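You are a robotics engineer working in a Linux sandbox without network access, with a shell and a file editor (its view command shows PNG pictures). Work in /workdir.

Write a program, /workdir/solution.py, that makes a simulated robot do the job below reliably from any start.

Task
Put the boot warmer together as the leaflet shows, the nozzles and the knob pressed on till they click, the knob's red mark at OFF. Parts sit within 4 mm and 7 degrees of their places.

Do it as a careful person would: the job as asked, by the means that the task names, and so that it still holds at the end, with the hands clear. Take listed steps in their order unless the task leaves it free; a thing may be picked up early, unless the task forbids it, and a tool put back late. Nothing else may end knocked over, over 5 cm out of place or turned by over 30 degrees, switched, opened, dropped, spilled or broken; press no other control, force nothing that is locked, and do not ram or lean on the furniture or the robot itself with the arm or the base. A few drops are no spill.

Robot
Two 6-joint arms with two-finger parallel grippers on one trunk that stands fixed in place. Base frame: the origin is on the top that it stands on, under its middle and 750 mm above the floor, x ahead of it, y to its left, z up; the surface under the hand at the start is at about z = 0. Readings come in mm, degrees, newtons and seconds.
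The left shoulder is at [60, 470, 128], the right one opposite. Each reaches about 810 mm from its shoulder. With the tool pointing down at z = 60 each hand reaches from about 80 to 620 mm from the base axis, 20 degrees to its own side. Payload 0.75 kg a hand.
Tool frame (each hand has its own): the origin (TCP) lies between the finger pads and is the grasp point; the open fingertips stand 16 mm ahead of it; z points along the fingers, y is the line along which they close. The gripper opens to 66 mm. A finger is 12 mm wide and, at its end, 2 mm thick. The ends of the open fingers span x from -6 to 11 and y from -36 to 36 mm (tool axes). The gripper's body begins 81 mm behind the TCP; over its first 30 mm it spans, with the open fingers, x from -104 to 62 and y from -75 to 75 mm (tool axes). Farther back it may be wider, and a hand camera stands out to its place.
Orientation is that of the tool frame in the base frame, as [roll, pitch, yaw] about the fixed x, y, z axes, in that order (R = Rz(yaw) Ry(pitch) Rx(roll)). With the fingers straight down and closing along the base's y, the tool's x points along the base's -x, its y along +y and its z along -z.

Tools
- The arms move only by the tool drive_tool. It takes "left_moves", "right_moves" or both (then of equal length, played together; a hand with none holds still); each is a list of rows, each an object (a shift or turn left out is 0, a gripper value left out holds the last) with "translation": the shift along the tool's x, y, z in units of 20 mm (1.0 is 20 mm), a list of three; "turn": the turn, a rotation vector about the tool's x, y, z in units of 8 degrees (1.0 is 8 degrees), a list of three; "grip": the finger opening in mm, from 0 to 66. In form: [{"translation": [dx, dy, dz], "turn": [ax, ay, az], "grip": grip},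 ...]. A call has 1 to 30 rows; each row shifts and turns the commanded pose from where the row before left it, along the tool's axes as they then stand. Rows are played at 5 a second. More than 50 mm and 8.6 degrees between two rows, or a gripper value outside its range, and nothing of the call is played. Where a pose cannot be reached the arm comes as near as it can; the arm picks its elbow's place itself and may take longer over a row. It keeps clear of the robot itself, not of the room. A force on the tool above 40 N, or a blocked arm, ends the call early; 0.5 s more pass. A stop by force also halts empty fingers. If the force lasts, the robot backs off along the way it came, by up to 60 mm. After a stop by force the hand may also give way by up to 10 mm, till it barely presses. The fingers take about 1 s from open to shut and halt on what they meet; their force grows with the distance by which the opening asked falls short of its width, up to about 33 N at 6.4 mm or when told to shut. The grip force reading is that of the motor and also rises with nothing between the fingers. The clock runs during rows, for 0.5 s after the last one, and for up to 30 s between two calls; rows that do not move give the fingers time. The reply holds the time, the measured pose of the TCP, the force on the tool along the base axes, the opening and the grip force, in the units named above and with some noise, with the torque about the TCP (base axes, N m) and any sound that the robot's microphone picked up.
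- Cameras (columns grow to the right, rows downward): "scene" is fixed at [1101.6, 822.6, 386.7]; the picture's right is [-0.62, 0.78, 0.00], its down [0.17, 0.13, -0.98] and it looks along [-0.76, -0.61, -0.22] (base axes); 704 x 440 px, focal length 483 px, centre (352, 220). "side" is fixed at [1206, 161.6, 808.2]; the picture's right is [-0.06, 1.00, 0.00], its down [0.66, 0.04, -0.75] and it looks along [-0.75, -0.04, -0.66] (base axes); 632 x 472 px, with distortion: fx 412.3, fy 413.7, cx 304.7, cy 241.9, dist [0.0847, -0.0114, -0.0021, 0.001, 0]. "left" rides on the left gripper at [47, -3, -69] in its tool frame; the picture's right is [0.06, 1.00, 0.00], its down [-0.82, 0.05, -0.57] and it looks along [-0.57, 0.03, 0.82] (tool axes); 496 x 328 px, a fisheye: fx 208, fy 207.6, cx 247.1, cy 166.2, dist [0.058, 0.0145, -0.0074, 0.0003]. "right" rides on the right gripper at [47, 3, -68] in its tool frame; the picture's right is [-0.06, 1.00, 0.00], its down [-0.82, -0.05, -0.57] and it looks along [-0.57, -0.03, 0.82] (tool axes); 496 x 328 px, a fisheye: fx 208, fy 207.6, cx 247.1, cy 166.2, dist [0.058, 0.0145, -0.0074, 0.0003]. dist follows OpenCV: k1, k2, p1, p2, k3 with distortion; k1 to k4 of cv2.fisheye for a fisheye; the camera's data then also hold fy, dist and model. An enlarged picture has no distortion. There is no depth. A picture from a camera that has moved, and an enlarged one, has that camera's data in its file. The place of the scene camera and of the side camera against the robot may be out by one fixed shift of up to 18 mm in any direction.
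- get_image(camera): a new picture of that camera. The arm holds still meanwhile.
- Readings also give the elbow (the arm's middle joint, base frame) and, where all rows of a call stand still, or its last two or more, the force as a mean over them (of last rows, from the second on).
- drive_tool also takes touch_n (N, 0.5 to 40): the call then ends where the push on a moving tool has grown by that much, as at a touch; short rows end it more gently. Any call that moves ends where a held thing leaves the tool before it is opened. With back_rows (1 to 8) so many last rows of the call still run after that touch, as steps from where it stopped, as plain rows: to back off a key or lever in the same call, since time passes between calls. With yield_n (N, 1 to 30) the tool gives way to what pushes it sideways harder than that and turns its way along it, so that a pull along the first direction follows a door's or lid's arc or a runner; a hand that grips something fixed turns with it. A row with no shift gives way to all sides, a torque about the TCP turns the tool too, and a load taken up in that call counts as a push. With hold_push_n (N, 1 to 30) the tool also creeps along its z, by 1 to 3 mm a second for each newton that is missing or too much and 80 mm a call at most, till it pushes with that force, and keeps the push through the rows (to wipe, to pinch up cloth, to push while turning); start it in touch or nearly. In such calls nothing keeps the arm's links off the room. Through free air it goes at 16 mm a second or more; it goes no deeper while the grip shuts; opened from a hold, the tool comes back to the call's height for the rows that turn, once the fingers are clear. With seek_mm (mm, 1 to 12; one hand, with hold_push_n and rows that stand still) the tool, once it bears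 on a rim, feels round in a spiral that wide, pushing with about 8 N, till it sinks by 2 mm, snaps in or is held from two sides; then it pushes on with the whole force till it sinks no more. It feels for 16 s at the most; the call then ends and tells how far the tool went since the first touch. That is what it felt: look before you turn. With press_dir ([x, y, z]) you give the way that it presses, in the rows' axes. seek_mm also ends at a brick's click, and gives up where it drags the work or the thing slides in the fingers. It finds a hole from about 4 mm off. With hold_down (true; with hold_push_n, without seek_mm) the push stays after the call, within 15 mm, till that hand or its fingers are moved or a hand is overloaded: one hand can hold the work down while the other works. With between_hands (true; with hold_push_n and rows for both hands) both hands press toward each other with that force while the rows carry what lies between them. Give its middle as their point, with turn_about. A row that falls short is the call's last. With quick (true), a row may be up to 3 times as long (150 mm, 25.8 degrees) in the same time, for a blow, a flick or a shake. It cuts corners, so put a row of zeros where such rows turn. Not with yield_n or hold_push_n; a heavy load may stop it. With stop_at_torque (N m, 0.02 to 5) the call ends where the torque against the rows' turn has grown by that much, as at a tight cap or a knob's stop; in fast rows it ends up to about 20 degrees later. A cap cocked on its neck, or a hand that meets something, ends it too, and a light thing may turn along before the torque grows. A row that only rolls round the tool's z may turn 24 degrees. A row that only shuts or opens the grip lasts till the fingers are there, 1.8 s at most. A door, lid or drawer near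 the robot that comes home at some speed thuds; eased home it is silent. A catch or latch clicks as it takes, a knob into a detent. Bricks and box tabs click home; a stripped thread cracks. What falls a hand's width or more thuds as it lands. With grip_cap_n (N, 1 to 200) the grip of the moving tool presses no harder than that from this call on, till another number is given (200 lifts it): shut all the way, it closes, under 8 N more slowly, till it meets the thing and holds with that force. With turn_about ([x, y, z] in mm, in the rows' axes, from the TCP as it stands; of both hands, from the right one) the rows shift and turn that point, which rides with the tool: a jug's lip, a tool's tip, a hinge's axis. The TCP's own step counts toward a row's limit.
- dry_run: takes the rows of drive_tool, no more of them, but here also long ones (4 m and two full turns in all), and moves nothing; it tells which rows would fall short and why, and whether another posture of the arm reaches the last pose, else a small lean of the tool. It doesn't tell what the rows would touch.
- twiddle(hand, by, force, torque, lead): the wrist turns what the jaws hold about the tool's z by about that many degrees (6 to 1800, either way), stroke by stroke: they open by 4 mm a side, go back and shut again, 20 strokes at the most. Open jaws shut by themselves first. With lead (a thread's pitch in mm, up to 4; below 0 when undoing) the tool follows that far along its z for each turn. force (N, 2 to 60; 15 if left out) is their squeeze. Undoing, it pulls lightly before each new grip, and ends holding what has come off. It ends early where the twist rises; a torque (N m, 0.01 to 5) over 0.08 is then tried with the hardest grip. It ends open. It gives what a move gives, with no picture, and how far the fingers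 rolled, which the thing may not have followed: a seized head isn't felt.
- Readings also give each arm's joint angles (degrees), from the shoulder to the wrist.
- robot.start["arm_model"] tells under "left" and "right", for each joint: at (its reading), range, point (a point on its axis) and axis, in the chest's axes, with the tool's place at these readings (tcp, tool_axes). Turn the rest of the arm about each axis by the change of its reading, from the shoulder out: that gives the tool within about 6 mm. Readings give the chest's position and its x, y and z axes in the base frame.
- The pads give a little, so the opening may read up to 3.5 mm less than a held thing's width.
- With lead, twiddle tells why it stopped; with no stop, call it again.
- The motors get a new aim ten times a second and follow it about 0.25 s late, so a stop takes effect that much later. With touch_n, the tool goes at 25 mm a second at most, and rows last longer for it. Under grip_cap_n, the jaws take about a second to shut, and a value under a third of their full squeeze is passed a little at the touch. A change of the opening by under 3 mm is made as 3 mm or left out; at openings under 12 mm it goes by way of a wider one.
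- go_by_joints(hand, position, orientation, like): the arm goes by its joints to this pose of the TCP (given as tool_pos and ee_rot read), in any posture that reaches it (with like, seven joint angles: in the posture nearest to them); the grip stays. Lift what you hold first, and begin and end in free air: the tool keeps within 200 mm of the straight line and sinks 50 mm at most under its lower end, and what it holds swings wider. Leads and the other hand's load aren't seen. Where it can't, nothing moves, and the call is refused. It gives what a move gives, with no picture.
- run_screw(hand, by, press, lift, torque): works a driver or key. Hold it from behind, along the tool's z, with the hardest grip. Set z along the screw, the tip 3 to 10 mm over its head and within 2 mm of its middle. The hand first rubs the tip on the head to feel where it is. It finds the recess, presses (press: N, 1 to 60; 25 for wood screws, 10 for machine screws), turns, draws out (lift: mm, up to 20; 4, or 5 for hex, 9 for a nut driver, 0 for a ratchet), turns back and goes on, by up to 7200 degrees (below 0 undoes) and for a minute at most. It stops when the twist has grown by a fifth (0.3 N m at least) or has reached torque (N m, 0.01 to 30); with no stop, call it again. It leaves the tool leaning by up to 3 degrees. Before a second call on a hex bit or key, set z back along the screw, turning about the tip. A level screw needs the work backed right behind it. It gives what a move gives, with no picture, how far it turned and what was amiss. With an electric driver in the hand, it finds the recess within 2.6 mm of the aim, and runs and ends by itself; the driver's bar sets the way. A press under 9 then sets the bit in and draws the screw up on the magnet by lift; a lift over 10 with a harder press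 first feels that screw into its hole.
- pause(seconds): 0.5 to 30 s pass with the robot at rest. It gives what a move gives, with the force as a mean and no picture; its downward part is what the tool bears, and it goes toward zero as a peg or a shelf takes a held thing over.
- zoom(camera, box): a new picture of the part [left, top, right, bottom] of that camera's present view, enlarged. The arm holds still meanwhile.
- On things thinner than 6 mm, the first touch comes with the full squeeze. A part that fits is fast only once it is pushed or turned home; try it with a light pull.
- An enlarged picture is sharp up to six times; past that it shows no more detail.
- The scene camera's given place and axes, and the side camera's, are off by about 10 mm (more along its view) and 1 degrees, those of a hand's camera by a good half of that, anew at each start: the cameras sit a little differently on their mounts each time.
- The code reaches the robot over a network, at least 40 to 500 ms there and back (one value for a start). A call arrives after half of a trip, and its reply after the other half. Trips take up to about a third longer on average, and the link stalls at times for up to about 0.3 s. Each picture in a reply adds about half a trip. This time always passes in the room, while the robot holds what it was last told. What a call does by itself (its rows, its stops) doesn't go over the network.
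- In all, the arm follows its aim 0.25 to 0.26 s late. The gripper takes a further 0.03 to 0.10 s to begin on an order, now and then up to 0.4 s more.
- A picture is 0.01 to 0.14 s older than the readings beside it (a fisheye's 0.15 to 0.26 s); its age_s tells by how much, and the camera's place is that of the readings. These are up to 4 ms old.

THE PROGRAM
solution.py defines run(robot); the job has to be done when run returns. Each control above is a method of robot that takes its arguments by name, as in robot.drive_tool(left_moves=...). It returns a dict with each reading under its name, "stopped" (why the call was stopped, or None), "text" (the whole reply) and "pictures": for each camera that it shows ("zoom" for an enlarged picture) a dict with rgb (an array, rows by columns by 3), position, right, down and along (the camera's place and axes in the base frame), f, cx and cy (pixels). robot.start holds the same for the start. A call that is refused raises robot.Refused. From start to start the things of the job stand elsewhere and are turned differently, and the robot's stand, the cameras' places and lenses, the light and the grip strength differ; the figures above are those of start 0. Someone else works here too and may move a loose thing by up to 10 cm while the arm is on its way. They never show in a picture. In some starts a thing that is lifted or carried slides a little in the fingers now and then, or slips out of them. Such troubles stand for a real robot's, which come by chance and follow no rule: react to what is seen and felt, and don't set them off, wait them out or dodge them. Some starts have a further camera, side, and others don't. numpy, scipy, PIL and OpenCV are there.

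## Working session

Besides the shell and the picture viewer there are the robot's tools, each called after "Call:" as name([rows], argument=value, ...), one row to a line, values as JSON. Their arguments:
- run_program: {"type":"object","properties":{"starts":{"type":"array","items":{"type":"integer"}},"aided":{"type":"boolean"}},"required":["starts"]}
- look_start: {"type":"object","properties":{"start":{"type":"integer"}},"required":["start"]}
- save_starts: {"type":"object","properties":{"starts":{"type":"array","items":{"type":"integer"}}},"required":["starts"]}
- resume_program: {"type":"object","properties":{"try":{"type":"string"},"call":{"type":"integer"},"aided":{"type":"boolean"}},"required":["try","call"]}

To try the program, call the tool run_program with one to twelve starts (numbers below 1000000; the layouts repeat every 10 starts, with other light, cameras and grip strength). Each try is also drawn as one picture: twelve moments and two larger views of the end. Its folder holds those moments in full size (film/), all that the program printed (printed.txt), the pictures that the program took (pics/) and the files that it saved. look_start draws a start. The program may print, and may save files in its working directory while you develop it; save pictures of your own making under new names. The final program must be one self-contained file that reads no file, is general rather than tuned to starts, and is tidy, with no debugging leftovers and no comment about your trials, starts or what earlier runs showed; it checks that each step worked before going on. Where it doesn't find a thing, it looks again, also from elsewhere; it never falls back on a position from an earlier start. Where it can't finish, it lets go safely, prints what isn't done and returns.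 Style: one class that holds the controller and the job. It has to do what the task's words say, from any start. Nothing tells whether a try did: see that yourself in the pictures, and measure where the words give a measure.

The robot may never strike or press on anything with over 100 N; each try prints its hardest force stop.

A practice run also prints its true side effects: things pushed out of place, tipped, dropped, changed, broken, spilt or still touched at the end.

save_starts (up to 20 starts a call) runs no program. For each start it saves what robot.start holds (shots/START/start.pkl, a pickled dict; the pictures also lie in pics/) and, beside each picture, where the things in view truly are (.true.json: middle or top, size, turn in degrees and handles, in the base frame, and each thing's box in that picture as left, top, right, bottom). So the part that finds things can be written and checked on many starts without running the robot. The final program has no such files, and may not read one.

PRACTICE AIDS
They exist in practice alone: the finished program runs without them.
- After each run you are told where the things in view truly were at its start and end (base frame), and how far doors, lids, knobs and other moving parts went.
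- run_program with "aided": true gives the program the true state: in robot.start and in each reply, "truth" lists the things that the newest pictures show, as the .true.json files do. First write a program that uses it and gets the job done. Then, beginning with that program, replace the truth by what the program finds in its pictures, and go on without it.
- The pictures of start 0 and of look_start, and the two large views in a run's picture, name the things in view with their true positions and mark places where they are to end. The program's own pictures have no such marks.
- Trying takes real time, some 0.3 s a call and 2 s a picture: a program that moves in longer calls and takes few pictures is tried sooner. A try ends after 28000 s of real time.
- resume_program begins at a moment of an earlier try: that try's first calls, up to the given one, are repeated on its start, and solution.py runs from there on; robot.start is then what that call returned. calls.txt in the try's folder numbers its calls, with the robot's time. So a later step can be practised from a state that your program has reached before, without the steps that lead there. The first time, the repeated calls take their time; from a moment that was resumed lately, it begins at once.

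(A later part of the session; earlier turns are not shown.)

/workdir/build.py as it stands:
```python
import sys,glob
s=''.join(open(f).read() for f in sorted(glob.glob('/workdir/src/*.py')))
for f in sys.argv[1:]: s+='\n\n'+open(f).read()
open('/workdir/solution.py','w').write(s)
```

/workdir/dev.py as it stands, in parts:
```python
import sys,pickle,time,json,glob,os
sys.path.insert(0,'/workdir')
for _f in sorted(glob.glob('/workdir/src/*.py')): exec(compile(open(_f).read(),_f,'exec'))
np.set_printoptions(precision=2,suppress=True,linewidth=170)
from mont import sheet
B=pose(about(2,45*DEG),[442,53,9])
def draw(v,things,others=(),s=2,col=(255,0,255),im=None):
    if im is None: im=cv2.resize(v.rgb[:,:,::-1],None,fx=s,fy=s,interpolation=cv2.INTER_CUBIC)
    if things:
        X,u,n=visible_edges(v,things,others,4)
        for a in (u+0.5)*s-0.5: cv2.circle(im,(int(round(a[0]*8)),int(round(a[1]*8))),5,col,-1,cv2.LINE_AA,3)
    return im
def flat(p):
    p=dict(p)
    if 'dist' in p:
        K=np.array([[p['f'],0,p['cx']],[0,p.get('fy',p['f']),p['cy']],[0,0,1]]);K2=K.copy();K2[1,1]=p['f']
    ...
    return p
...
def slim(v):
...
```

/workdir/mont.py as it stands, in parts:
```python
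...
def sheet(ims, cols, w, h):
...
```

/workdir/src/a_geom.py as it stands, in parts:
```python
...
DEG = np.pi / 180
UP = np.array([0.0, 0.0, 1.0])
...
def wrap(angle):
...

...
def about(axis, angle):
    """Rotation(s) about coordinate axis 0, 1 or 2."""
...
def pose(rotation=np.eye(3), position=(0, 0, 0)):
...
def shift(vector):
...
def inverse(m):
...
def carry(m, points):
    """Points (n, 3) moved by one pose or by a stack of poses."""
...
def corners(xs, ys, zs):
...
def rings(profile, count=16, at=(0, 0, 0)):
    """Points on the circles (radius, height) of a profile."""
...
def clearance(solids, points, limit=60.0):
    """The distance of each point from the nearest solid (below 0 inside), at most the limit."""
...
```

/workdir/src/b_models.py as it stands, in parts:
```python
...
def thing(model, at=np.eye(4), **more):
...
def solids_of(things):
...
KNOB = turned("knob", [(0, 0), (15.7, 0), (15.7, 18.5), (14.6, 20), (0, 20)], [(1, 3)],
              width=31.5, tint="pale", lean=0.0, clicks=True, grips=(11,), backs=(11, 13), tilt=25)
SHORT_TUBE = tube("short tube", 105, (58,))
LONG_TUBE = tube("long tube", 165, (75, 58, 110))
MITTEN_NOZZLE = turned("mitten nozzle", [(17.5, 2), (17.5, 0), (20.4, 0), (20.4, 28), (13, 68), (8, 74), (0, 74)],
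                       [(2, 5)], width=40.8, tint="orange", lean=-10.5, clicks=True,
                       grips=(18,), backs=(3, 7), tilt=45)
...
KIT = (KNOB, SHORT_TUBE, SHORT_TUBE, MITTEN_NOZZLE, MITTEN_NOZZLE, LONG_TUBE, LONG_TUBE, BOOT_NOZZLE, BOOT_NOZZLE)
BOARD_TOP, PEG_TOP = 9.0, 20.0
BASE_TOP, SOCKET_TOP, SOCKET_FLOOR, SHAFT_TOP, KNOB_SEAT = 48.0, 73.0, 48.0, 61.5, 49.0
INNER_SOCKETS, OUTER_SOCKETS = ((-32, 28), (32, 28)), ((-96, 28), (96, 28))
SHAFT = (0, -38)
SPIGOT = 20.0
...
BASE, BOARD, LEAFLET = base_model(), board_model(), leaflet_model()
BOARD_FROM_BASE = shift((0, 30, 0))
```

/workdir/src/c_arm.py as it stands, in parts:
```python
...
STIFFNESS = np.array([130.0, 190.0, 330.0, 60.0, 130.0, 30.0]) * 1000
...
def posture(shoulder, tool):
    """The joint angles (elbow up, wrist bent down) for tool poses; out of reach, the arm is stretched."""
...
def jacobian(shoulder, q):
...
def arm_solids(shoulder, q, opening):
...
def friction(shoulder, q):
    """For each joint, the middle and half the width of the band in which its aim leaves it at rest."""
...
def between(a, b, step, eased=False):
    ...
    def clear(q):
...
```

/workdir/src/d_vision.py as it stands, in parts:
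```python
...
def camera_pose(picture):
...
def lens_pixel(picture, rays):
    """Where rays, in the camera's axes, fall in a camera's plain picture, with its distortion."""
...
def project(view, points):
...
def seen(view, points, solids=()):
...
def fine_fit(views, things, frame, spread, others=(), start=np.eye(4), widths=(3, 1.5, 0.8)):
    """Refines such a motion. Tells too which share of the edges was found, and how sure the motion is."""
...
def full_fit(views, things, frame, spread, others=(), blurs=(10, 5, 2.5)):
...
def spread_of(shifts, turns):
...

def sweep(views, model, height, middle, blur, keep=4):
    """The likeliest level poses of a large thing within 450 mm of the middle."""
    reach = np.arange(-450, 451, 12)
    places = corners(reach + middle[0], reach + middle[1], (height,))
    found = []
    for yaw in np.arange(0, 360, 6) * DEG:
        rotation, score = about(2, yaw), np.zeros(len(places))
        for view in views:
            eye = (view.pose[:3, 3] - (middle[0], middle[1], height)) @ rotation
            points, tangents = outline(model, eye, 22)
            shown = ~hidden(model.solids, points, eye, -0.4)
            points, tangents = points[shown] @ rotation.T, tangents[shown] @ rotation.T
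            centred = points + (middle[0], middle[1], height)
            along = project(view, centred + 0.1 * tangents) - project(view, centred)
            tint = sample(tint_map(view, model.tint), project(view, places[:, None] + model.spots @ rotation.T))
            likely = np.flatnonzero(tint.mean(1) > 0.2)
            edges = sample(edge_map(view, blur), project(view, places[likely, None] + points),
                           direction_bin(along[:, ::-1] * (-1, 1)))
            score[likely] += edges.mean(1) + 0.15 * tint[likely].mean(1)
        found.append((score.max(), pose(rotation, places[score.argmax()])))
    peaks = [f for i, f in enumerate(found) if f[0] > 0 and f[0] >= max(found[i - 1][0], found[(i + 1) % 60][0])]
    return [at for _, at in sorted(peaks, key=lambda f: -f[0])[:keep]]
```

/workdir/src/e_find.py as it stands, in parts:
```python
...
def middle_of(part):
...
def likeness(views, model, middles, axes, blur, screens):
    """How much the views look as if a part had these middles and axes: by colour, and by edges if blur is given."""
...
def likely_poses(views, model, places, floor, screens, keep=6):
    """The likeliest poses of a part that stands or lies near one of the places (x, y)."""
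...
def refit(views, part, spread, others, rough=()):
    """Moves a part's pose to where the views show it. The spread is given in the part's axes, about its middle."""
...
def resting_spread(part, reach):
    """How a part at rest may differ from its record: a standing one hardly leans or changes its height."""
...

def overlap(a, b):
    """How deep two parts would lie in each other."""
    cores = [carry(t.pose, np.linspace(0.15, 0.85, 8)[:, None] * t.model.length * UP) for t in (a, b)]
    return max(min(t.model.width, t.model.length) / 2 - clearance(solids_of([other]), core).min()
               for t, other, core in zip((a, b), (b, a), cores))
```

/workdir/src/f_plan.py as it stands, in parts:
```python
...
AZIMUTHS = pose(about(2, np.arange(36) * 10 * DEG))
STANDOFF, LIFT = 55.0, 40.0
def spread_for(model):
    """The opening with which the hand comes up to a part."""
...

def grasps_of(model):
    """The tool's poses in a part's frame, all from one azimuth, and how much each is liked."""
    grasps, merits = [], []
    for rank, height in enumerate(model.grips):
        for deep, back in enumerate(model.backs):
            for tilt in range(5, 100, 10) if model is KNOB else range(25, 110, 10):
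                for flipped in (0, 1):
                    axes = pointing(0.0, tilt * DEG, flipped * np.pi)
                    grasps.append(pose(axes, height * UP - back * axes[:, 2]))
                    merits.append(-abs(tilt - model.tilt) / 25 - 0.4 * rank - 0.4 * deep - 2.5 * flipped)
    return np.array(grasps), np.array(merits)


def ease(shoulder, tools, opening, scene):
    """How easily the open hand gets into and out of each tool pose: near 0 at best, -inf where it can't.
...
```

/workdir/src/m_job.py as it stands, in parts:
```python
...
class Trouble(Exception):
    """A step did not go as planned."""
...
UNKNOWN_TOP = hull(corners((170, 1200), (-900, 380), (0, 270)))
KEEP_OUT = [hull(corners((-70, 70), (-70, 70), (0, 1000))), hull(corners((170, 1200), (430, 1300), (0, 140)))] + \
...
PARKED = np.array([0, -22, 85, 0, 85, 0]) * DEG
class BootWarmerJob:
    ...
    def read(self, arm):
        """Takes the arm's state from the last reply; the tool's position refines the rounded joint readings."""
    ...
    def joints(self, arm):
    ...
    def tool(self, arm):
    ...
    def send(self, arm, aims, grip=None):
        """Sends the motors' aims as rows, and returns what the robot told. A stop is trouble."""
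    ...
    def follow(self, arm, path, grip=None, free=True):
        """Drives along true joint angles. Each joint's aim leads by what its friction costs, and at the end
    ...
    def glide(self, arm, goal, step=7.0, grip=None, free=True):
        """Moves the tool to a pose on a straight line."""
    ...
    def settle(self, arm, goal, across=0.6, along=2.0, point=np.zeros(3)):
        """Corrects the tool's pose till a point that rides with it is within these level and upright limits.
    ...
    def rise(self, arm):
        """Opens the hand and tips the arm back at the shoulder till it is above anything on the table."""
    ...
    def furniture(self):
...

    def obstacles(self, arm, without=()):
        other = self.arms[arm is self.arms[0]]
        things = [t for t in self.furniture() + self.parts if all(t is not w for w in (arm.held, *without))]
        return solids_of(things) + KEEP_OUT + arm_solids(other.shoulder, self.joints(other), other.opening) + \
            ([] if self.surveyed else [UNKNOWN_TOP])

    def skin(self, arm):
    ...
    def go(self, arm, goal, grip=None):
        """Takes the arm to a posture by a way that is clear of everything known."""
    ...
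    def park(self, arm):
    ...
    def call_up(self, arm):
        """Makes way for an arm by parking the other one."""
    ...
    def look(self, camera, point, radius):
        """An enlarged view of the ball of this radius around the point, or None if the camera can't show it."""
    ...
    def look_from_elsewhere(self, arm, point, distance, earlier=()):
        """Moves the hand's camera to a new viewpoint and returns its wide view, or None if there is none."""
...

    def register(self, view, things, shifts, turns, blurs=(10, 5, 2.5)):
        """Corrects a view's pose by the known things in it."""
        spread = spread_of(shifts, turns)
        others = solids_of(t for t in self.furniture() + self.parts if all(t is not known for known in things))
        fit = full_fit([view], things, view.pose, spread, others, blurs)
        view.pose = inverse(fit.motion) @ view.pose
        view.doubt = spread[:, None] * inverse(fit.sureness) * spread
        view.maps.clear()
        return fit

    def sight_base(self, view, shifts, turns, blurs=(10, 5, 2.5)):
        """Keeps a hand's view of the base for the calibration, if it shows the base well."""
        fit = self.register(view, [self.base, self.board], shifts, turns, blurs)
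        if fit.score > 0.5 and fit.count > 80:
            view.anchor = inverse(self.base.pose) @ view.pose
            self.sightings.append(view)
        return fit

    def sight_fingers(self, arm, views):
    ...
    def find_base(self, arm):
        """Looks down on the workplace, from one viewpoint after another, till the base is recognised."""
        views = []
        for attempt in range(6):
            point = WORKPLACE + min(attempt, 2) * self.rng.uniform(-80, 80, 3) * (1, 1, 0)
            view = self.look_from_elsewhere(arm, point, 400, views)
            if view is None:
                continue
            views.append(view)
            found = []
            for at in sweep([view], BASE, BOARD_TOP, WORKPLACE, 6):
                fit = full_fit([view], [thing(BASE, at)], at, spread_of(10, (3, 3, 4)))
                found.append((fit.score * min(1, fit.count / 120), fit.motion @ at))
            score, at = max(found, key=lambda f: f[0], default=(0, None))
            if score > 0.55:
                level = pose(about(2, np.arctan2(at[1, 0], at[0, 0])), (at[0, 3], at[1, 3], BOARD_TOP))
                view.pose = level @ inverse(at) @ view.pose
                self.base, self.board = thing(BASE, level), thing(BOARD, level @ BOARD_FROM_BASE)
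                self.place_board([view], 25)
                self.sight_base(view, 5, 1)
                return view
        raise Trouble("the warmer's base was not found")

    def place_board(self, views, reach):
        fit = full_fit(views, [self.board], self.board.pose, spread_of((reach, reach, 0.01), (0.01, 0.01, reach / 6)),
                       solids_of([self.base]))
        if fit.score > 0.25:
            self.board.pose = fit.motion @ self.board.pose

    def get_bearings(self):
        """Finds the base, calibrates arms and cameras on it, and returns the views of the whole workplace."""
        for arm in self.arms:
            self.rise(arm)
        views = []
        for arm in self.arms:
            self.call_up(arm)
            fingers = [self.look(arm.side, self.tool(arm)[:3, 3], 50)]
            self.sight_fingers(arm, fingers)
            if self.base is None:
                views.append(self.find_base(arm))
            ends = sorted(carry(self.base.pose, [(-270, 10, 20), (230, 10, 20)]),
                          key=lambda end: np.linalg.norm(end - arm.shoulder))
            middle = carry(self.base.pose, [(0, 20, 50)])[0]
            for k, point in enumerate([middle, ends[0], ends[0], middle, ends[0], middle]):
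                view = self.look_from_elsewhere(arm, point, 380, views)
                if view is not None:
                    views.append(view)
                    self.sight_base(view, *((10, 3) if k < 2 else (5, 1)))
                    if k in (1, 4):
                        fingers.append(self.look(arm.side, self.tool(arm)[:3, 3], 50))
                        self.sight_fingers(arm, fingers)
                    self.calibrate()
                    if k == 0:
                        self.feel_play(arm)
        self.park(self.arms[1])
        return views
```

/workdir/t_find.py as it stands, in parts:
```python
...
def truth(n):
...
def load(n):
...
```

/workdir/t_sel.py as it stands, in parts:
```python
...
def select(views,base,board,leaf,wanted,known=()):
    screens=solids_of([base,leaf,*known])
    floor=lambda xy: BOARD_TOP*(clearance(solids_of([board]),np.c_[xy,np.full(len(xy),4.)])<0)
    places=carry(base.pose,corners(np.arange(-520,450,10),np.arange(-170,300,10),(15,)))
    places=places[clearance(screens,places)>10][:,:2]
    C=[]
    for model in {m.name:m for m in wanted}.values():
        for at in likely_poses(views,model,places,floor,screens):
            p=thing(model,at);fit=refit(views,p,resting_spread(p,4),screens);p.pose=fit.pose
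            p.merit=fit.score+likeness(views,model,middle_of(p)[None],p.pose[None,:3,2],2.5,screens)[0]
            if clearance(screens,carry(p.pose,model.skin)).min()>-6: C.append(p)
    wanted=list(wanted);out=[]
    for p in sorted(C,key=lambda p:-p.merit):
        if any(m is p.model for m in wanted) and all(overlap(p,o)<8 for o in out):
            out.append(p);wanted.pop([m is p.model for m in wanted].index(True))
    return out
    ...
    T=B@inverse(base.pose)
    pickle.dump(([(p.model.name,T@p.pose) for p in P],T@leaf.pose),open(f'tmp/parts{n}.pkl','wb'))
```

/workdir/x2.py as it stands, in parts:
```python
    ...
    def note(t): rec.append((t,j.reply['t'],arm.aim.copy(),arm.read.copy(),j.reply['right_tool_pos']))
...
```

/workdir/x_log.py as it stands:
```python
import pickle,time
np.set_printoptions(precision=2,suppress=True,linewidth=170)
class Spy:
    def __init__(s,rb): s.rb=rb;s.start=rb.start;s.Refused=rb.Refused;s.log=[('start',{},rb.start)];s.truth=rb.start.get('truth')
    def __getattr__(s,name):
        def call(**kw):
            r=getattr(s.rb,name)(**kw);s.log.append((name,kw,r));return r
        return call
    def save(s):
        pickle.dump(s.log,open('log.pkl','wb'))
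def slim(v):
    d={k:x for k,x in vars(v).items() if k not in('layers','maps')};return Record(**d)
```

```bash
cd /workdir; python3 - <<'E'
p='src/e_find.py';s=open(p).read()
a=s.index('def overlap')
s=s[:a]+'''def clashes(part, solids):
    """Whether a part would lie well inside one of the solids."""
    middle = part.model.length / 2 * UP
    return clearance(solids, carry(part.pose, middle + (part.model.skin - middle) * (0.6, 0.6, 0.85)), 5.0).min() < 0


def end_for_end(part):
    middle = shift(part.model.length / 2 * UP)
    return thing(part.model, part.pose @ middle @ pose(about(0, np.pi)) @ inverse(middle))


def mark_angle(views, knob, others):
    """The angle of the knob's red mark about its axis, and how plainly the views show it."""
    angles, redness = np.arange(180) * 2 * DEG, np.zeros(180)
    points = carry(knob.pose, rings([(r, KNOB.length) for r in (6, 7.5, 9, 10.5, 12)], 180))
    for view in views:
        shown = seen(view, points + UP, others)
        if shown.mean() > 0.6:
            pixels = project(view, points).astype(np.float32)
            colour = cv2.remap(view.layers, pixels[None], None, cv2.INTER_LINEAR)[0]
            red = ((colour[:, 1] - np.median(colour[shown, 1])) * shown).reshape(-1, 180).mean(0)
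            redness += red / np.linalg.norm(view.pose[:3, 3] - points[0]) * view.f
    weight = (redness - 0.5 * redness.max()).clip(0) * (abs(wrap(angles - angles[redness.argmax()])) < 30 * DEG)
    return np.angle(weight @ np.exp(1j * angles)), redness.max()
'''
open(p,'w').write(s)
s=open('t_sel.py').read()
s=s.replace("if clearance(screens,carry(p.pose,model.skin)).min()>-6: C.append(p)","if not clashes(p,screens): C.append(p)").replace("all(overlap(p,o)<8 for o in out)","not clashes(p,solids_of(out))")
s=s.replace("    pickle.dump(([(p.model.name,T@p.pose)","""    k=[p for p in P if p.model is KNOB][0];a,st=mark_angle(V+F[2:],k,solids_of([base,leaf]+[p for p in P if p is not k]));k.pose=k.pose@pose(about(2,a))
    print('mark',yaw(T@k.pose),st,[t['yaw'] for t in truth(n) if 'knob' in t['name']])
    pickle.dump(([(p.model.name,T@p.pose)""")
open('t_sel.py','w').write(s)
E
(python3 t_sel.py 0 1 12 4 3 > tmp/o1 &  python3 t_sel.py 5 7 8 9 6 > tmp/o2; wait); cat tmp/o1 tmp/o2 | sed 's/np.float64//g' | grep -e mark -e '^6'
```

```text
mark 122.52634919364209 3.6370521015541453 [33.0]
mark 155.55835273811397 7.446527864459124 [67.0]
mark 18.99795646105788 6.007988480947367 [-73.0]
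mark -2.945338604181709 5.76247131229736 [-94.0]
mark 100.61059003408016 5.335246832758424 [10.0]
mark 37.66884168546217 4.57019378687232 [-53.0]
mark -5.808044173566445 5.468423322070724 [-96.0]
mark -31.453734871063983 4.0272359839638145 [-123.0]
mark 137.085895646736 5.367143596443951 [47.0]
6 [('knob', (1.47), 1), ('mitte', (1.41), 1), ('boot ', (1.36), 1), ('mitte', (1.34), 1), ('short', (1.34), 0), ('short', (1.24), 1), ('long ', (1.17), 1), ('long ', (1.13), 2), ('boot ', (1.09), 1)]
mark -13.955330465961236 6.142732983031079 [-104.0]
```

```bash
cd /workdir; python3 - <<'E'
p='src/m_job.py';s=open(p).read()
s=s.replace('''    def register(self, view, things, shifts, turns, blurs=(10, 5, 2.5)):
        """Corrects a view's pose by the known things in it."""
        spread = spread_of(shifts, turns)
        others = solids_of(t for t in self.furniture() + self.parts if all(t is not known for known in things))
        fit = full_fit([view], things, view.pose, spread, others, blurs)
        view.pose = inverse(fit.motion) @ view.pose
        view.doubt = spread[:, None] * inverse(fit.sureness) * spread
        view.maps.clear()
        return fit

    def sight_base(self, view, shifts, turns, blurs=(10, 5, 2.5)):
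        """Keeps a hand's view of the base for the calibration, if it shows the base well."""
        fit = self.register(view, [self.base, self.board], shifts, turns, blurs)
        if fit.score > 0.5 and fit.count > 80:
            view.anchor = inverse(self.base.pose) @ view.pose
            self.sightings.append(view)
        return fit
''','''    def register(self, views, things, frame, spread, blurs=(10, 5, 2.5), needed=0.5):
        """Corrects the pose of one camera's views by the known things in them, or returns None if they don't fit."""
        fit = full_fit(views, things, frame, spread, self.solids_but(*things), blurs)
        for view in views:
            view.maps.clear()
        if fit.score < needed or fit.count < 50:
            return None
        for view in views:
            view.pose = inverse(fit.motion) @ view.pose
        return fit

    def sight_base(self, view, shifts, turns):
        """Keeps a hand's view of the base for the calibration, if it shows the base well."""
        spread = spread_of(shifts, turns)
        fit = self.register([view], [self.base, self.board], view.pose, spread)
        if fit:
            view.anchor = inverse(self.base.pose) @ view.pose
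            view.doubt = spread[:, None] * inverse(fit.sureness) * spread
            self.sightings.append(view)
''')
s=s.replace('''    def obstacles(self, arm, without=()):
        other = self.arms[arm is self.arms[0]]
        things = [t for t in self.furniture() + self.parts if all(t is not w for w in (arm.held, *without))]
        return solids_of(things) + KEEP_OUT + arm_solids(other.shoulder, self.joints(other), other.opening) + \\
            ([] if self.surveyed else [UNKNOWN_TOP])
''','''    def solids_but(self, *left_out):
        return solids_of(t for t in self.furniture() + self.parts if all(t is not other for other in left_out))

    def obstacles(self, arm):
        other = self.arms[arm is self.arms[0]]
        return self.solids_but(arm.held) + KEEP_OUT + ([] if self.surveyed else [UNKNOWN_TOP]) + \\
            arm_solids(other.shoulder, self.joints(other), other.opening)
''')
s=s.replace('''                self.place_board([view], 25)
''','')
s=s.replace('''    def place_board(self, views, reach):
        fit = full_fit(views, [self.board], self.board.pose, spread_of((reach, reach, 0.01), (0.01, 0.01, reach / 6)),
                       solids_of([self.base]))
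        if fit.score > 0.25:
            self.board.pose = fit.motion @ self.board.pose

''','')
s=s.replace('''        self.park(self.arms[1])
        return views''','''        self.park(self.arms[1])
        self.board.pose = fine_fit(views, [self.board], self.board.pose, level_spread(4),
                                   solids_of([self.base])).motion @ self.board.pose
        return views
''')
open(p,'w').write(s)
p='src/d_vision.py';s=open(p).read()
s=s.replace('''def sweep(''','''def level_spread(reach):
    return spread_of((reach, reach, 0.01), (0.01, 0.01, reach / 3))


def sweep(''')
open(p,'w').write(s)
E
cat > src/n_survey.py <<'E'

    # ------------------------------------------------------------ finding things

    def floor(self, places):
        """The height of what things rest on at these places (x, y)."""
        return BOARD_TOP * (clearance(solids_of([self.board]), np.c_[places, np.full(len(places), 4.0)], 1.0) < 0)

    def fixed_views(self, camera):
        """A fixed camera's views of the two halves of the workplace."""
        views = [self.look(camera, point, 240) for point in carry(self.base.pose, [(-230, 20, 50), (200, 20, 50)])]
        return [view for view in views if view]

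    def align_fixed(self, camera, views, spread, blurs, needed):
        """Corrects a fixed camera's pose by all that is known, and tells whether that fitted."""
        things = [t for t in self.furniture() + self.parts if t is not self.leaflet]
        fit = views and self.register(views, things, self.base.pose, spread, blurs, needed)
        if fit:
            self.fixed[camera] = inverse(fit.motion) @ self.fixed[camera]
        return bool(fit)

    def find_leaflet(self, wide, views):
        behind = carry(self.base.pose, [(0, 300, 100)])[0]
        for _ in range(4):
            found = [(0, None)]
            for at in sweep(wide, LEAFLET, 0, behind, 8):
                fit = full_fit(wide + views, [thing(LEAFLET, at)], at, level_spread(12), solids_of([self.base]))
                found.append((fit.score * min(1, fit.count / 200), fit.motion @ at))
            score, at = max(found, key=lambda f: f[0])
            if score > 0.56:
                self.leaflet = thing(LEAFLET, at)
                return
            view = self.look_from_elsewhere(self.arms[1], behind, 450, wide)
            wide = wide + [view] if view else wide
        raise Trouble("the leaflet was not found")

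    def missing(self):
        wanted = list(KIT)
        for part in self.parts:
            del wanted[[model is part.model for model in wanted].index(True)]
        return wanted

    def weigh(self, views, part, reach):
        """Fits a resting part to the views, and notes how well they bear it out."""
        others = self.solids_but(part, self.board)
        fit = refit(views, part, resting_spread(part, reach), others)
        part.pose = fit.pose
        part.merit = fit.score + likeness(views, part.model, middle_of(part)[None], part.pose[None, :3, 2], 2.5,
                                          others)[0]
        return part

    def search(self, views):
        """Looks in the views for the parts whose places are not known."""
        taken = self.solids_but(self.board)
        places = carry(self.base.pose, corners(np.arange(-530, 460, 10), np.arange(-170, 310, 10), (12,)))
        places, found = places[clearance(taken, places) > 8][:, :2], []
        for model in {model.name: model for model in self.missing()}.values():
            for at in likely_poses(views, model, places, self.floor, taken):
                found.append(self.weigh(views, thing(model, at, seat=None), 4))
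                if at[2, 2] < 0.5:
                    found.append(self.weigh(views, end_for_end(found[-1]), 4))
        for part in sorted(found, key=lambda part: -part.merit):
            if part.merit > 0.88 and any(model is part.model for model in self.missing()) and \
                    not clashes(part, self.solids_but(self.board)):
                self.parts.append(part)
                if part.model is KNOB:
                    part.pose = part.pose @ pose(about(2, mark_angle(views, part, taken)[0]))
        for view in views:
            view.maps.clear()

    def survey(self):
        """Finds the base, the leaflet and the parts, and how the cameras truly sit."""
        views, wide, halves = self.get_bearings(), [], {}
        for camera in list(self.fixed):
            own = [self.look(camera, carry(self.base.pose, [(0, 100, 50)])[0], 480)] + self.fixed_views(camera)
            if own[0] and self.align_fixed(camera, own, spread_of(22, (1, 1, 2.5)), (16, 8, 4, 2.5), 0.4):
                wide.append(own[0])
                halves[camera] = own[1:]
        self.find_leaflet(wide, views)
        self.search(views + sum(halves.values(), []))
        self.fixed = {camera: self.fixed[camera] for camera, own in halves.items()
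                      if self.align_fixed(camera, own, spread_of(3, 0.5), (5, 2.5), 0.5)}
        self.surveyed = True
E
cat > src/o_work.py <<'E'

    # ------------------------------------------------------------ planning

    def free_seats(self, model):
        """The places that still wait for such a part: each with its pose, its host, and how deep the part goes on."""
        if model is KNOB:
            seats = [Record(host=self.base, local=pose(about(2, np.pi / 2), SHAFT + (KNOB_SEAT,)),
                            depth=SHAFT_TOP - KNOB_SEAT)]
        elif not model.clicks:
            seats = [Record(host=self.base, local=shift(socket + (SOCKET_FLOOR,)), depth=SOCKET_TOP - SOCKET_FLOOR)
                     for socket in (INNER_SOCKETS if model is SHORT_TUBE else OUTER_SOCKETS)]
        else:
            tube = SHORT_TUBE if model is MITTEN_NOZZLE else LONG_TUBE
            seats = [Record(host=part, local=shift((tube.length - SPIGOT) * UP), depth=SPIGOT)
                     for part in self.parts if part.model is tube and part.seat]
        return [seat for seat in seats if not any(
            part.seat and part.seat.host is seat.host and np.allclose(part.seat.local, seat.local)
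            for part in self.parts)]

    def scene_without(self, part):
        lying = [other for other in self.parts if other is not part and other.pose[2, 2] < 0.5]
        return Record(floor=solids_of([self.board])[:1], soft=solids_of(lying),
                      hard=self.solids_but(part, self.board, *lying) + solids_of([self.board])[1:] + KEEP_OUT)

    def ease_at(self, arm, part, at, grasps):
        """The ease of each grasp, from each azimuth, with the part at this pose."""
        scene = self.scene_without(part)
        if part.model is KNOB and at[2, 3] > BASE_TOP:
            scene.floor, scene.hard = solids_of([self.base])[:1], scene.hard[1:]
        return ease(arm.shoulder, at @ AZIMUTHS @ grasps[:, None], spread_for(part.model), scene)

    def best_way(self, arm, part, start, seats):
        """The best grasp that serves both at the start pose and at one of the seats."""
        grasps, liking = grasps_of(part.model)
        picking = self.ease_at(arm, part, start, grasps) + liking[:, None]
        usable = np.isfinite(picking).any(1)
        grasps, picking, ways = grasps[usable], picking[usable], [Record(merit=-np.inf)]
        for seat in seats if usable.any() else ():
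            placing = self.ease_at(arm, part, seat_pose(seat), grasps)
            total = picking + (placing if part.model is KNOB else placing.max(1, keepdims=True))
            grasp, azimuth = np.unravel_index(total.argmax(), total.shape)
            ways.append(Record(arm=arm, part=part, seat=seat, merit=total.max(),
                               hold=AZIMUTHS[azimuth] @ grasps[grasp]))
        return max(ways, key=lambda way: way.merit)

    def plan(self, model):
        """Chooses the next part of a kind, with its arm, grasp and seat."""
        seats = self.free_seats(model)
        ways = [self.best_way(arm, part, part.pose, seats) for arm in self.arms
                for part in self.parts if part.model is model and not part.seat]
        return max(ways, key=lambda way: way.merit)

    # ------------------------------------------------------------ handling

    def grip(self, arm, opening):
        return self.send(arm, [arm.aim], opening)

    def close_view(self, arm, part):
        return self.look(arm.side, middle_of(part), max(45.0, 0.7 * part.model.length))

    def pick(self, arm, part, hold):
        """Comes up to a part, makes sure of its place, grips it and lifts it."""
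        model = part.model
        self.call_up(arm)
        self.go(arm, posture(arm.shoulder, part.pose @ hold @ shift(-STANDOFF * UP)), spread_for(model))
        view = self.close_view(arm, part)
        fit = refit([view], part, resting_spread(part, 4), self.solids_but(part, self.board), (24, 12, 6, 3))
        self.note("pick", [view], thing(model, fit.pose), fit)
        if fit.score < 0.45:
            raise Trouble("the %s is no longer where it was" % model.name)
        part.pose, goal = fit.pose, fit.pose @ hold
        if model is KNOB:
            part.pose = part.pose @ pose(about(2, mark_angle([view], part, [])[0]))
        self.glide(arm, goal @ shift(-25 * UP))
        self.settle(arm, goal @ shift(-25 * UP), 1.2)
        self.glide(arm, goal, 5)
        self.settle(arm, goal, 1.5, 1.5)
        self.grip(arm, 0)
        if not -5.5 < arm.opening - model.width < 3:
            raise Trouble("the fingers did not close on the %s" % model.name)
        arm.held, arm.grasp = part, inverse(self.tool(arm)) @ part.pose
        arm.grasp[1, 3] -= carry(arm.grasp, [hold[:3, 3]])[0, 1]
        self.glide(arm, shift(LIFT * UP) @ self.tool(arm), 5)
        self.check_hold(arm)

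    def check_hold(self, arm, view=None):
        """Finds in the hand's picture how the part lies between the fingers."""
        part = arm.held
        part.pose = self.tool(arm) @ arm.grasp
        view = view or self.close_view(arm, part)
        frame = self.tool(arm)
        fit = full_fit([view], [part], frame, spread_of((3, 1, 3), (2, 5, 2)), (), (24, 12, 6, 3))
        self.note("hold", [view], thing(part.model, fit.motion @ part.pose), fit)
        if fit.score < 0.4:
            raise Trouble("the %s is not in the hand as it should be" % part.model.name)
        part.pose = fit.motion @ part.pose
        if part.model is KNOB:
            part.pose = part.pose @ pose(about(2, mark_angle([view], part, [])[0]))
        arm.grasp = inverse(frame) @ part.pose

    def sight_seat(self, arm, seat):
        """Measures, with all cameras that can see it, where the held part is against its seat."""
        part = arm.held
        mouth = seat_pose(seat) @ shift(seat.depth * UP)
        view = self.look(arm.side, mouth[:3, 3] + 22 * UP, 75)
        self.check_hold(arm, view)
        fit = self.register([view], [seat.host], mouth, spread_of(3, 0.5), (24, 12, 6, 3), 0.4)
        if not fit:
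            raise Trouble("the place for the %s is not to be seen" % part.model.name)
        part.pose = inverse(fit.motion) @ part.pose
        self.note("hand", [view], part, fit, seat)
        views = [view]
        for camera in self.fixed:
            view = self.look(camera, mouth[:3, 3] + 20 * UP, 70)
            if view and self.register([view], [seat.host], mouth, spread_of(1.5, 0.05), (6, 3)):
                views.append(view)
        fit = fine_fit(views, [part], part.pose, spread_of(1.5, (1.5, 1.5, 0.01)), self.solids_but(part))
        part.pose = fit.motion @ part.pose
        self.note("joint", views, part, fit, seat)
        return inverse(self.tool(arm)) @ part.pose

    def push(self, arm, goal, forces):
        """Presses straight down, with one force after another, on whatever keeps the tool from the goal."""
        q = posture(arm.shoulder, goal)
        yielding = -jacobian(arm.shoulder, q)[2] / STIFFNESS
        return self.send(arm, q - arm.offsets + friction(arm.shoulder, q)[0] + np.outer(forces, yielding))

    def put_on(self, arm, seat):
        """Brings the held part over its seat, lowers it into place and presses it home."""
        part, target = arm.held, seat_pose(seat)
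        grasp = inverse(arm.grasp)[None]
        merits = self.ease_at(arm, part, target, grasp)[0]
        azimuth = 0 if part.model is KNOB else merits.argmax()
        if np.isfinite(merits[azimuth]):
            target = target @ AZIMUTHS[azimuth]
        else:
            raise Trouble("the hand cannot set the %s down as it holds it" % part.model.name)
        self.go(arm, posture(arm.shoulder, shift((seat.depth + 30) * UP) @ target @ grasp[0]))
        self.glide(arm, shift((seat.depth + 12) * UP) @ target @ grasp[0])
        for height in (6, 3):
            grasp = self.sight_seat(arm, seat)
            goal = target @ inverse(grasp)
            self.settle(arm, shift((seat.depth + height) * UP) @ goal, 0.5, 1.5, grasp[:3, 3])
        self.note("above", goal=goal, arm=arm, grasp=grasp)
        self.glide(arm, goal, 2.5, free=False)
        self.note("down", goal=goal, arm=arm, grasp=grasp)
        for force in (4, 8, 12, 16, 20, 24, 28) if part.model.clicks else (4, 8):
            told = self.push(arm, goal, [force - 2, force, force])
            self.note("push %d" % force, goal=goal, arm=arm, grasp=grasp, told=told)
            if "click" in told:
                break
        self.push(arm, self.tool(arm), [force / 2, 0, 0])
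        self.note("eased", goal=goal, arm=arm, grasp=grasp)
        self.grip(arm, spread_for(part.model))
        arm.held, part.pose, part.seat = None, target, seat
        self.glide(arm, self.tool(arm) @ shift(-STANDOFF * UP))
        self.check_seated(arm, part)

    def check_seated(self, arm, part):
        mouth = seat_pose(part.seat) @ shift(part.seat.depth * UP)
        views = [self.look(camera, middle_of(part) - 15 * UP, max(70.0, 0.7 * part.model.length))
                 for camera in (arm.side, *self.fixed)]
        views = [view for view in views if view and self.register(
            [view], [part.seat.host], mouth, *((spread_of(3, 0.5), (16, 8, 4)) if view.arm else
                                               (spread_of(1.5, 0.05), (6, 3))))]
        fit = refit(views, part, spread_of((2, 2, 6), (2, 2, 0.01)), self.solids_but(part), (12, 6, 3))
        part.pose = fit.pose
        self.note("seated", views, part, fit, part.seat)

    def assemble(self):
        for model in KIT:
            way = self.plan(model)
            self.note("plan", way=way)
            self.pick(way.arm, way.part, way.hold)
            self.put_on(way.arm, way.seat)
E
python3 - <<'E'
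p='/workdir/src/e_find.py';s=open(p).read()
s=s.replace("part.pose @ middle @ pose(about(0, np.pi)) @ inverse(middle))","part.pose @ middle @ pose(about(0, np.pi)) @ inverse(middle), seat=None)")
open(p,'w').write(s)
p='/workdir/src/f_plan.py';s=open(p).read()
s=s.replace('''def grasps_of''','''def seat_pose(seat):
    return seat.host.pose @ seat.local


def grasps_of''')
open(p,'w').write(s)
E
cat > t_plan.py <<'E'
from dev import *
MODELS={m.name:m for m in KIT}
class Rb:
    start=pickle.load(open('shots/3/start.pkl','rb'))
def job(n):
    P,leaf=pickle.load(open(f'tmp/parts{n}.pkl','rb'));j=BootWarmerJob(Rb())
    j.base,j.board,j.leaflet=thing(BASE,B),thing(BOARD,B@BOARD_FROM_BASE),thing(LEAFLET,leaf);j.surveyed=True
    j.parts=[thing(MODELS[m],p,seat=None) for m,p in P]
    for a in j.arms: a.read=PARKED.copy();a.aim=PARKED.copy();a.opening=66
    return j
def describe(w):
    h=w.hold;t=w.part.pose@h
    return f"{w.arm.side[0]} m{w.merit:.1f} tilt{np.arccos(-h[2,2])/DEG:.0f} {'flip' if h[2,0]>0 else ''} z{h[2,3]:.0f} part{middle_of(w.part).round()} {'lying' if w.part.pose[2,2]<.5 else ''} seat{seat_pose(w.seat)[:2,3].round()} q{(posture(w.arm.shoulder,t)/DEG).round()}"
if __name__=='__main__':
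  for n in map(int,sys.argv[1:]):
    j=job(n);print('==',n)
    for m in KIT:
        t=time.time();w=j.plan(m)
        if np.isfinite(w.merit): print(m.name[:5],describe(w),f'{time.time()-t:.0f}s');p,s=w.part,w.seat
        else: p=[p for p in j.parts if p.model is m and not p.seat][0];s=j.free_seats(m)[0];print(m.name[:5],'NO WAY',middle_of(p).round(),p.pose[:3,2])
        p.seat=s;p.pose=seat_pose(s)
E
(python3 t_plan.py 0 1 12 4 3 > tmp/o1 2>&1 &  python3 t_plan.py 5 7 8 9 6 > tmp/o2 2>&1; wait); cat tmp/o1 tmp/o2 | sed 's/\.\([] ]\)/\1/g; s/  */ /g'
```

```text
Traceback (most recent call last):
 File "/workdir/t_plan.py", line 1, in <module>
 from dev import *
 File "/workdir/dev.py", line 3, in <module>
 for _f in sorted(glob.glob('/workdir/src/*.py')): exec(compile(open(_f).read(),_f,'exec'))
 ~~~~~~~^^^^^^^^^^^^^^^^^^^^^^^^^^^
 File "/workdir/src/n_survey.py", line 4
 def floor(self, places):
IndentationError: unexpected indent
Traceback (most recent call last):
 File "/workdir/t_plan.py", line 1, in <module>
 from dev import *
 File "/workdir/dev.py", line 3, in <module>
 for _f in sorted(glob.glob('/workdir/src/*.py')): exec(compile(open(_f).read(),_f,'exec'))
 ~~~~~~~^^^^^^^^^^^^^^^^^^^^^^^^^^^
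 File "/workdir/src/n_survey.py", line 4
 def floor(self, places):
IndentationError: unexpected indent
```

```bash
cd /workdir; python3 - <<'E'
s=open('dev.py').read()
s=s.replace("for _f in sorted(glob.glob('/workdir/src/*.py')): exec(compile(open(_f).read(),_f,'exec'))","_src=''.join(open(_f).read() for _f in sorted(glob.glob('/workdir/src/*.py')));_f='/workdir/tmp/all%d.py'%(os.getpid()%4);open(_f,'w').write(_src);exec(compile(_src,_f,'exec'))")
open('dev.py','w').write(s)
E
(python3 t_plan.py 0 1 12 4 3 > tmp/o1 2>&1 &  python3 t_plan.py 5 7 8 9 6 > tmp/o2 2>&1; wait); cat tmp/o1 tmp/o2 | sed 's/\.\([] ]\)/\1/g; s/  */ /g'
```

```text
== 0
knob NO WAY [358 218 10] [-0.01 0.01 1 ]
short r m-1.4 tilt45 z58 part[291 -51 62] seat[445 95] q[ 45 24 101 55 56 -107] 7s
short l m-2.4 tilt25 z58 part[546 204 62] seat[400 50] q[-37 37 70 25 65 -75] 1s
mitte r m-2.1 tilt55 z20 part[ 393 -179 19] lying seat[400 50] q[25 32 96 46 70 50] 2s
mitte NO WAY [621 133 28] [ 0.68 0.71 -0.18]
long r m-1.3 tilt35 z75 part[ 168 -211 82] seat[354 5] q[ 45 -1 130 37 66 -125] 23s
long l m-2.4 tilt35 z75 part[569 271 92] seat[490 141] q[-33 38 68 36 73 -94] 7s
boot r m-0.9 tilt45 z42 part[ 318 -249 25] lying seat[354 5] q[ 17 21 116 44 70 41] 3s
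boot l m-1.8 tilt35 z42 part[656 203 43] seat[490 141] q[-27 45 62 15 40 -25] 1s
== 1
knob NO WAY [418 254 10] [ 0 -0 1]
short r m-1.3 tilt45 z58 part[329 175 53] seat[445 95] q[ 69 50 54 -13 32 18] 8s
short l m-2.7 tilt25 z58 part[528 232 62] seat[400 50] q[ -36 43 59 24 86 -109] 2s
mitte r m-3.7 tilt85 z18 part[232 -9 28] lying seat[400 50] q[66 36 76 14 75 62] 4s
mitte l m-6.4 tilt25 z21 part[602 149 46] seat[445 95] q[-37 56 41 22 70 -62] 1s
long l m-2.8 tilt35 z75 part[596 254 92] seat[354 5] q[-33 45 54 35 78 -90] 11s
long NO WAY [ 163 -243 18] [-0.64 -0.77 0.02]
boot r m-0.9 tilt45 z42 part[ 207 -277 25] lying seat[354 5] q[ 84 10 134 -40 69 -30] 3s
boot l m-3.5 tilt35 z42 part[655 202 42] seat[490 141] q[-29 47 58 22 46 -40] 1s
== 12
knob l m-4.1 tilt25 z21 part[360 215 11] seat[469 26] q[-33 31 89 -13 82 152] 2s
short r m-2.1 tilt45 z58 part[ 347 -104 62] seat[445 95] q[ 67 39 73 -39 92 125] 6s
short l m-3.0 tilt25 z58 part[546 204 62] seat[400 50] q[-37 37 70 25 65 -75] 2s
mitte r m-3.1 tilt55 z20 part[ 413 -138 20] lying seat[400 50] q[27 42 81 50 81 38] 3s
mitte l m-6.1 tilt25 z21 part[602 149 47] seat[445 95] q[-37 56 42 22 70 -62] 1s
long r m-1.2 tilt25 z75 part[ 314 -160 92] seat[354 5] q[ 51 1 122 -1 33 2] 21s
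long l m-3.2 tilt45 z75 part[593 32 83] seat[490 141] q[-32 54 44 -35 50 53] 5s
boot r m-1.6 tilt45 z42 part[ 294 -257 25] lying seat[354 5] q[ 57 30 100 -23 90 -25] 3s
boot l m-2.3 tilt45 z42 part[655 203 43] seat[490 141] q[-28 41 73 31 25 -41] 1s
== 4
knob l m-5.2 tilt25 z23 part[413 271 10] seat[469 26] q[ -35 34 84 12 85 -156] 2s
short r m-1.6 tilt45 z58 part[542 -12 53] seat[445 95] q[ 39 44 67 31 30 -43] 3s
short l m-3.3 tilt25 z58 part[546 204 62] seat[400 50] q[-37 40 64 26 72 -85] 1s
mitte r m-5.1 tilt95 z18 part[271 -28 28] lying seat[400 50] q[67 36 74 -3 79 41] 3s
mitte l m-6.1 tilt25 z21 part[602 149 46] seat[445 95] q[-37 56 41 22 71 -63] 1s
long r m-1.3 tilt35 z75 part[ 150 -170 84] seat[354 5] q[ 52 2 126 39 64 -120] 19s
long l m-3.9 tilt45 z110 part[651 84 83] seat[490 141] q[-34 49 46 5 40 -7] 3s
boot r m-1.3 tilt45 z42 part[ 391 -231 26] lying seat[354 5] q[ 19 12 133 88 35 65] 3s
boot l m-3.1 tilt35 z42 part[655 203 42] seat[490 141] q[-27 45 61 15 41 -26] 1s
== 3
knob NO WAY [490 246 19] [-0 -0 1]
short r m-1.4 tilt35 z58 part[262 55 62] seat[400 50] q[ 74 27 90 -25 33 41] 5s
short NO WAY [585 34 53] [ 0.01 -0 1 ]
mitte r m-3.5 tilt85 z18 part[ 360 -109 28] lying seat[400 50] q[49 36 76 4 83 -0] 2s
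mitte NO WAY [545 206 46] [-0 0 1]
long r m-3.1 tilt55 z78 part[ 157 -205 17] lying seat[354 5] q[ 86 -7 152 -72 24 -85] 4s
long NO WAY [683 133 83] [ 0 -0 1]
boot r m-1.8 tilt55 z42 part[ 229 -239 25] lying seat[354 5] q[ 65 22 110 -16 82 -12] 1s
boot NO WAY [745 189 25] [-0.71 -0.7 -0 ]
== 5
knob NO WAY [443 200 19] [-0 -0 1]
short r m-1.5 tilt35 z58 part[337 142 62] seat[400 50] q[67 48 52 -5 45 9] 6s
short NO WAY [734 171 52] [-0 -0 1]
mitte r m-3.5 tilt55 z22 part[ 340 -104 28] lying seat[400 50] q[ 35 27 107 65 58 23] 3s
mitte NO WAY [605 35 19] [ 0.03 -0.98 -0.17]
long r m-1.2 tilt35 z75 part[ 203 -121 92] seat[354 5] q[ 51 3 122 45 50 -98] 26s
long l m-3.5 tilt25 z75 part[567 234 92] seat[490 141] q[-33 39 62 25 73 -80] 6s
boot r m-1.8 tilt55 z42 part[ 239 -242 25] lying seat[354 5] q[ 64 21 110 -17 80 -27] 3s
boot l m-2.7 tilt35 z42 part[655 203 43] seat[490 141] q[-27 45 61 16 41 -27] 1s
== 7
knob l m-3.4 tilt25 z21 part[404 204 19] seat[469 26] q[-27 29 91 -25 71 120] 3s
short r m-1.6 tilt35 z58 part[279 55 62] seat[400 50] q[ 76 32 82 -35 45 66] 8s
short l m-2.2 tilt35 z58 part[603 157 62] seat[445 95] q[-32 38 71 12 37 -20] 2s
mitte r m-4.3 tilt95 z18 part[ 361 -205 19] lying seat[400 50] q[ 42 19 105 -7 56 -103] 1s
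mitte NO WAY [644 92 19] [ 0.08 0.98 -0.19]
long r m-1.2 tilt35 z75 part[ 226 -125 92] seat[354 5] q[ 48 5 120 44 52 -100] 30s
long l m-1.5 tilt45 z75 part[572 281 92] seat[490 141] q[-35 34 79 50 64 -97] 7s
boot r m-1.8 tilt55 z42 part[ 184 -178 25] lying seat[354 5] q[69 29 97 -3 90 6] 3s
boot l m-2.2 tilt45 z42 part[671 194 34] lying seat[490 141] q[ -15 53 53 -44 51 -105] 1s
== 8
knob l m-3.3 tilt25 z23 part[383 252 10] seat[469 26] q[ -42 29 92 16 79 -147] 2s
short l m-2.2 tilt25 z58 part[546 204 62] seat[400 50] q[-36 34 74 24 59 -66] 2s
short NO WAY [276 161 18] [-0.75 0.66 0.03]
mitte r m-3.6 tilt85 z18 part[ 356 -133 28] lying seat[400 50] q[ 50 32 82 -5 81 -27] 3s
mitte l m-5.7 tilt25 z21 part[602 149 46] seat[445 95] q[-37 56 41 22 70 -63] 1s
long r m-1.3 tilt35 z75 part[ 221 -250 83] seat[354 5] q[ 31 -1 130 36 68 -128] 21s
long l m-2.5 tilt25 z75 part[596 254 92] seat[490 141] q[-29 39 62 23 67 -66] 7s
boot r m-1.0 tilt45 z42 part[ 159 -173 24] lying seat[354 5] q[ 43 12 132 54 59 50] 3s
boot l m-1.8 tilt35 z42 part[655 203 43] seat[490 141] q[-27 45 62 15 40 -26] 1s
== 9
knob l m-5.3 tilt15 z22 part[426 287 10] seat[469 26] q[-22 15 114 -15 41 52] 2s
short r m-1.2 tilt45 z58 part[307 148 53] seat[445 95] q[ 73 44 66 -32 32 45] 7s
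short l m-2.0 tilt35 z58 part[562 238 62] seat[400 50] q[-35 31 84 38 50 -75] 2s
mitte r m-3.8 tilt85 z18 part[ 398 -139 19] lying seat[400 50] q[ 42 38 73 4 85 -11] 1s
mitte l m-5.7 tilt25 z21 part[602 149 46] seat[445 95] q[-37 56 41 22 71 -62] 1s
long r m-1.3 tilt35 z75 part[ 264 -276 82] seat[354 5] q[ 21 1 128 36 68 -128] 13s
long l m-1.7 tilt45 z75 part[678 114 83] seat[490 141] q[-30 53 45 -0 37 0] 2s
boot l m-1.5 tilt45 z42 part[655 202 43] seat[354 5] q[-18 44 68 -42 35 60] 3s
boot NO WAY [ 235 -137 34] [ 0.96 -0.26 0.01]
== 6
knob l m-6.9 tilt15 flip z22 part[440 210 19] seat[469 26] q[-36 38 72 2 85 8] 2s
short r m-1.2 tilt45 z58 part[192 -2 62] seat[445 95] q[ 58 24 101 56 54 -106] 4s
short l m-4.2 tilt35 z58 part[546 204 62] seat[400 50] q[-39 32 81 38 53 -79] 1s
mitte r m-2.4 tilt55 z20 part[ 411 -182 19] lying seat[400 50] q[ 27 21 116 74 36 72] 1s
mitte NO WAY [668 111 19] [-0.81 0.57 -0.17]
long r m-1.3 tilt35 z75 part[ 262 -272 83] seat[354 5] q[ 22 1 128 36 68 -127] 7s
long l m-2.8 tilt25 z75 part[585 153 92] seat[490 141] q[-36 42 56 16 62 -41] 2s
boot r m-1.0 tilt45 z42 part[ 275 -181 34] lying seat[354 5] q[ 29 12 129 62 52 53] 1s
boot NO WAY [711 147 24] [-0.31 -0.95 0 ]
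```

```bash
cd /workdir
cat > x3.py <<'E'
def run(robot):
    rb=Spy(robot);j=BootWarmerJob(rb);arm=j.arms[0]
    j.rise(arm)
    q=np.array([-45,15,40,0,20,0])*DEG
    j.follow(arm,between(j.joints(arm),q,24,True))
    pics=[];first=None
    for a in range(30,60,2):
        q[1]=a*DEG;j.follow(arm,between(j.joints(arm),q,10))
        lens=j.lenses['scene'];c=lens_pixel(lens,carry(inverse(camera_pose(lens)),[(190,330,230)])[0])
        r=rb.zoom(camera='scene',box=[int(c[0]-130),int(max(0,c[1]-100)),int(c[0]+130),int(c[1]+100)])
        t=[t for t in r['truth'] if 'leaflet' in t['name']]
        t=t[0] if t else {}
        print(a,arm.read[1]/DEG,arm.force,t.get('centre'),t.get('tilt'),[k for k in r if 'left' in k][:3] if a==30 else '')
        pics.append((arm.read.copy(),r['pictures']['zoom']))
        first=first or t
        if t and (np.abs(np.subtract(t['centre'],first['centre'])).max()>3 or t['tilt']>2): break
    pickle.dump(pics,open('pics.pkl','wb'))
    q[1]=0;j.follow(arm,between(j.joints(arm),q,24))
E
python3 build.py x_log.py x3.py
```

```text
(no output)
```

Call:
run_program(starts=[9], aided=true)

```text
start 9: the program crashed; ended at 13 s after 4 calls; force stops 0; side effects: none; picture: runs/015_start9/film.png
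truly, at the start (base frame, mm): long air tube middle [265.0, -275.0, 83.0], turned -46.0 degrees; short air tube middle [308.0, 148.0, 53.0], turned -84.0 degrees; short air tube middle [561.0, 238.0, 62.0], turned -161.0 degrees; long air tube middle [677.0, 115.0, 83.0], turned -143.0 degrees; boot nozzle middle [236.0, -136.0, 34.0], turned 164.0 degrees; mitten nozzle middle [398.0, -138.0, 19.0], turned -13.0 degrees; mitten nozzle middle [601.0, 148.0, 46.0], turned 45.0 degrees; boot nozzle middle [655.0, 202.0, 43.0], turned 45.0 degrees; timer knob middle [426.0, 287.0, 10.0], turned 47.0 degrees; boot warmer leaflet middle [144.0, 257.0, 133.0], turned 43.0 degrees; boot warmer base middle [442.0, 53.0, 46.0], turned 45.0 degrees; warmer parts board middle [421.0, 74.0, 15.0], turned 45.0 degrees
truly, at the end (base frame, mm): long air tube middle [265.0, -275.0, 83.0], turned -46.0 degrees; short air tube middle [308.0, 148.0, 53.0], turned -84.0 degrees; short air tube middle [561.0, 238.0, 62.0], turned -161.0 degrees; long air tube middle [677.0, 115.0, 83.0], turned -143.0 degrees; boot nozzle middle [236.0, -136.0, 34.0], turned 164.0 degrees; mitten nozzle middle [398.0, -138.0, 19.0], turned -13.0 degrees; mitten nozzle middle [601.0, 148.0, 46.0], turned 45.0 degrees; boot nozzle middle [655.0, 202.0, 43.0], turned 45.0 degrees; timer knob middle [426.0, 287.0, 10.0], turned 47.0 degrees; boot warmer base middle [442.0, 53.0, 46.0], turned 45.0 degrees
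Traceback (most recent call last):
  File "solution.py", line 1471, in run
    r=rb.zoom(camera='scene',box=[int(c[0]-130),int(max(0,c[1]-100)),int(c[0]+130),int(c[1]+100)])
  File "solution.py", line 1454, in call
    r=getattr(s.rb,name)(**kw);s.log.append((name,kw,r));return r
Refused: 744 is not a number from 0 to 704
```

```bash
cd /workdir; sed -i 's/box=\[int(c\[0\]-130),int(max(0,c\[1\]-100)),int(c\[0\]+130),int(c\[1\]+100)\]/box=[int(min(704,c[0]+130)-260),int(max(0,c[1]-110)),int(min(704,c[0]+130)),int(c[1]+110)]/' x3.py; grep -c 'min(704' x3.py; python3 build.py x_log.py x3.py
```

```text
1
```

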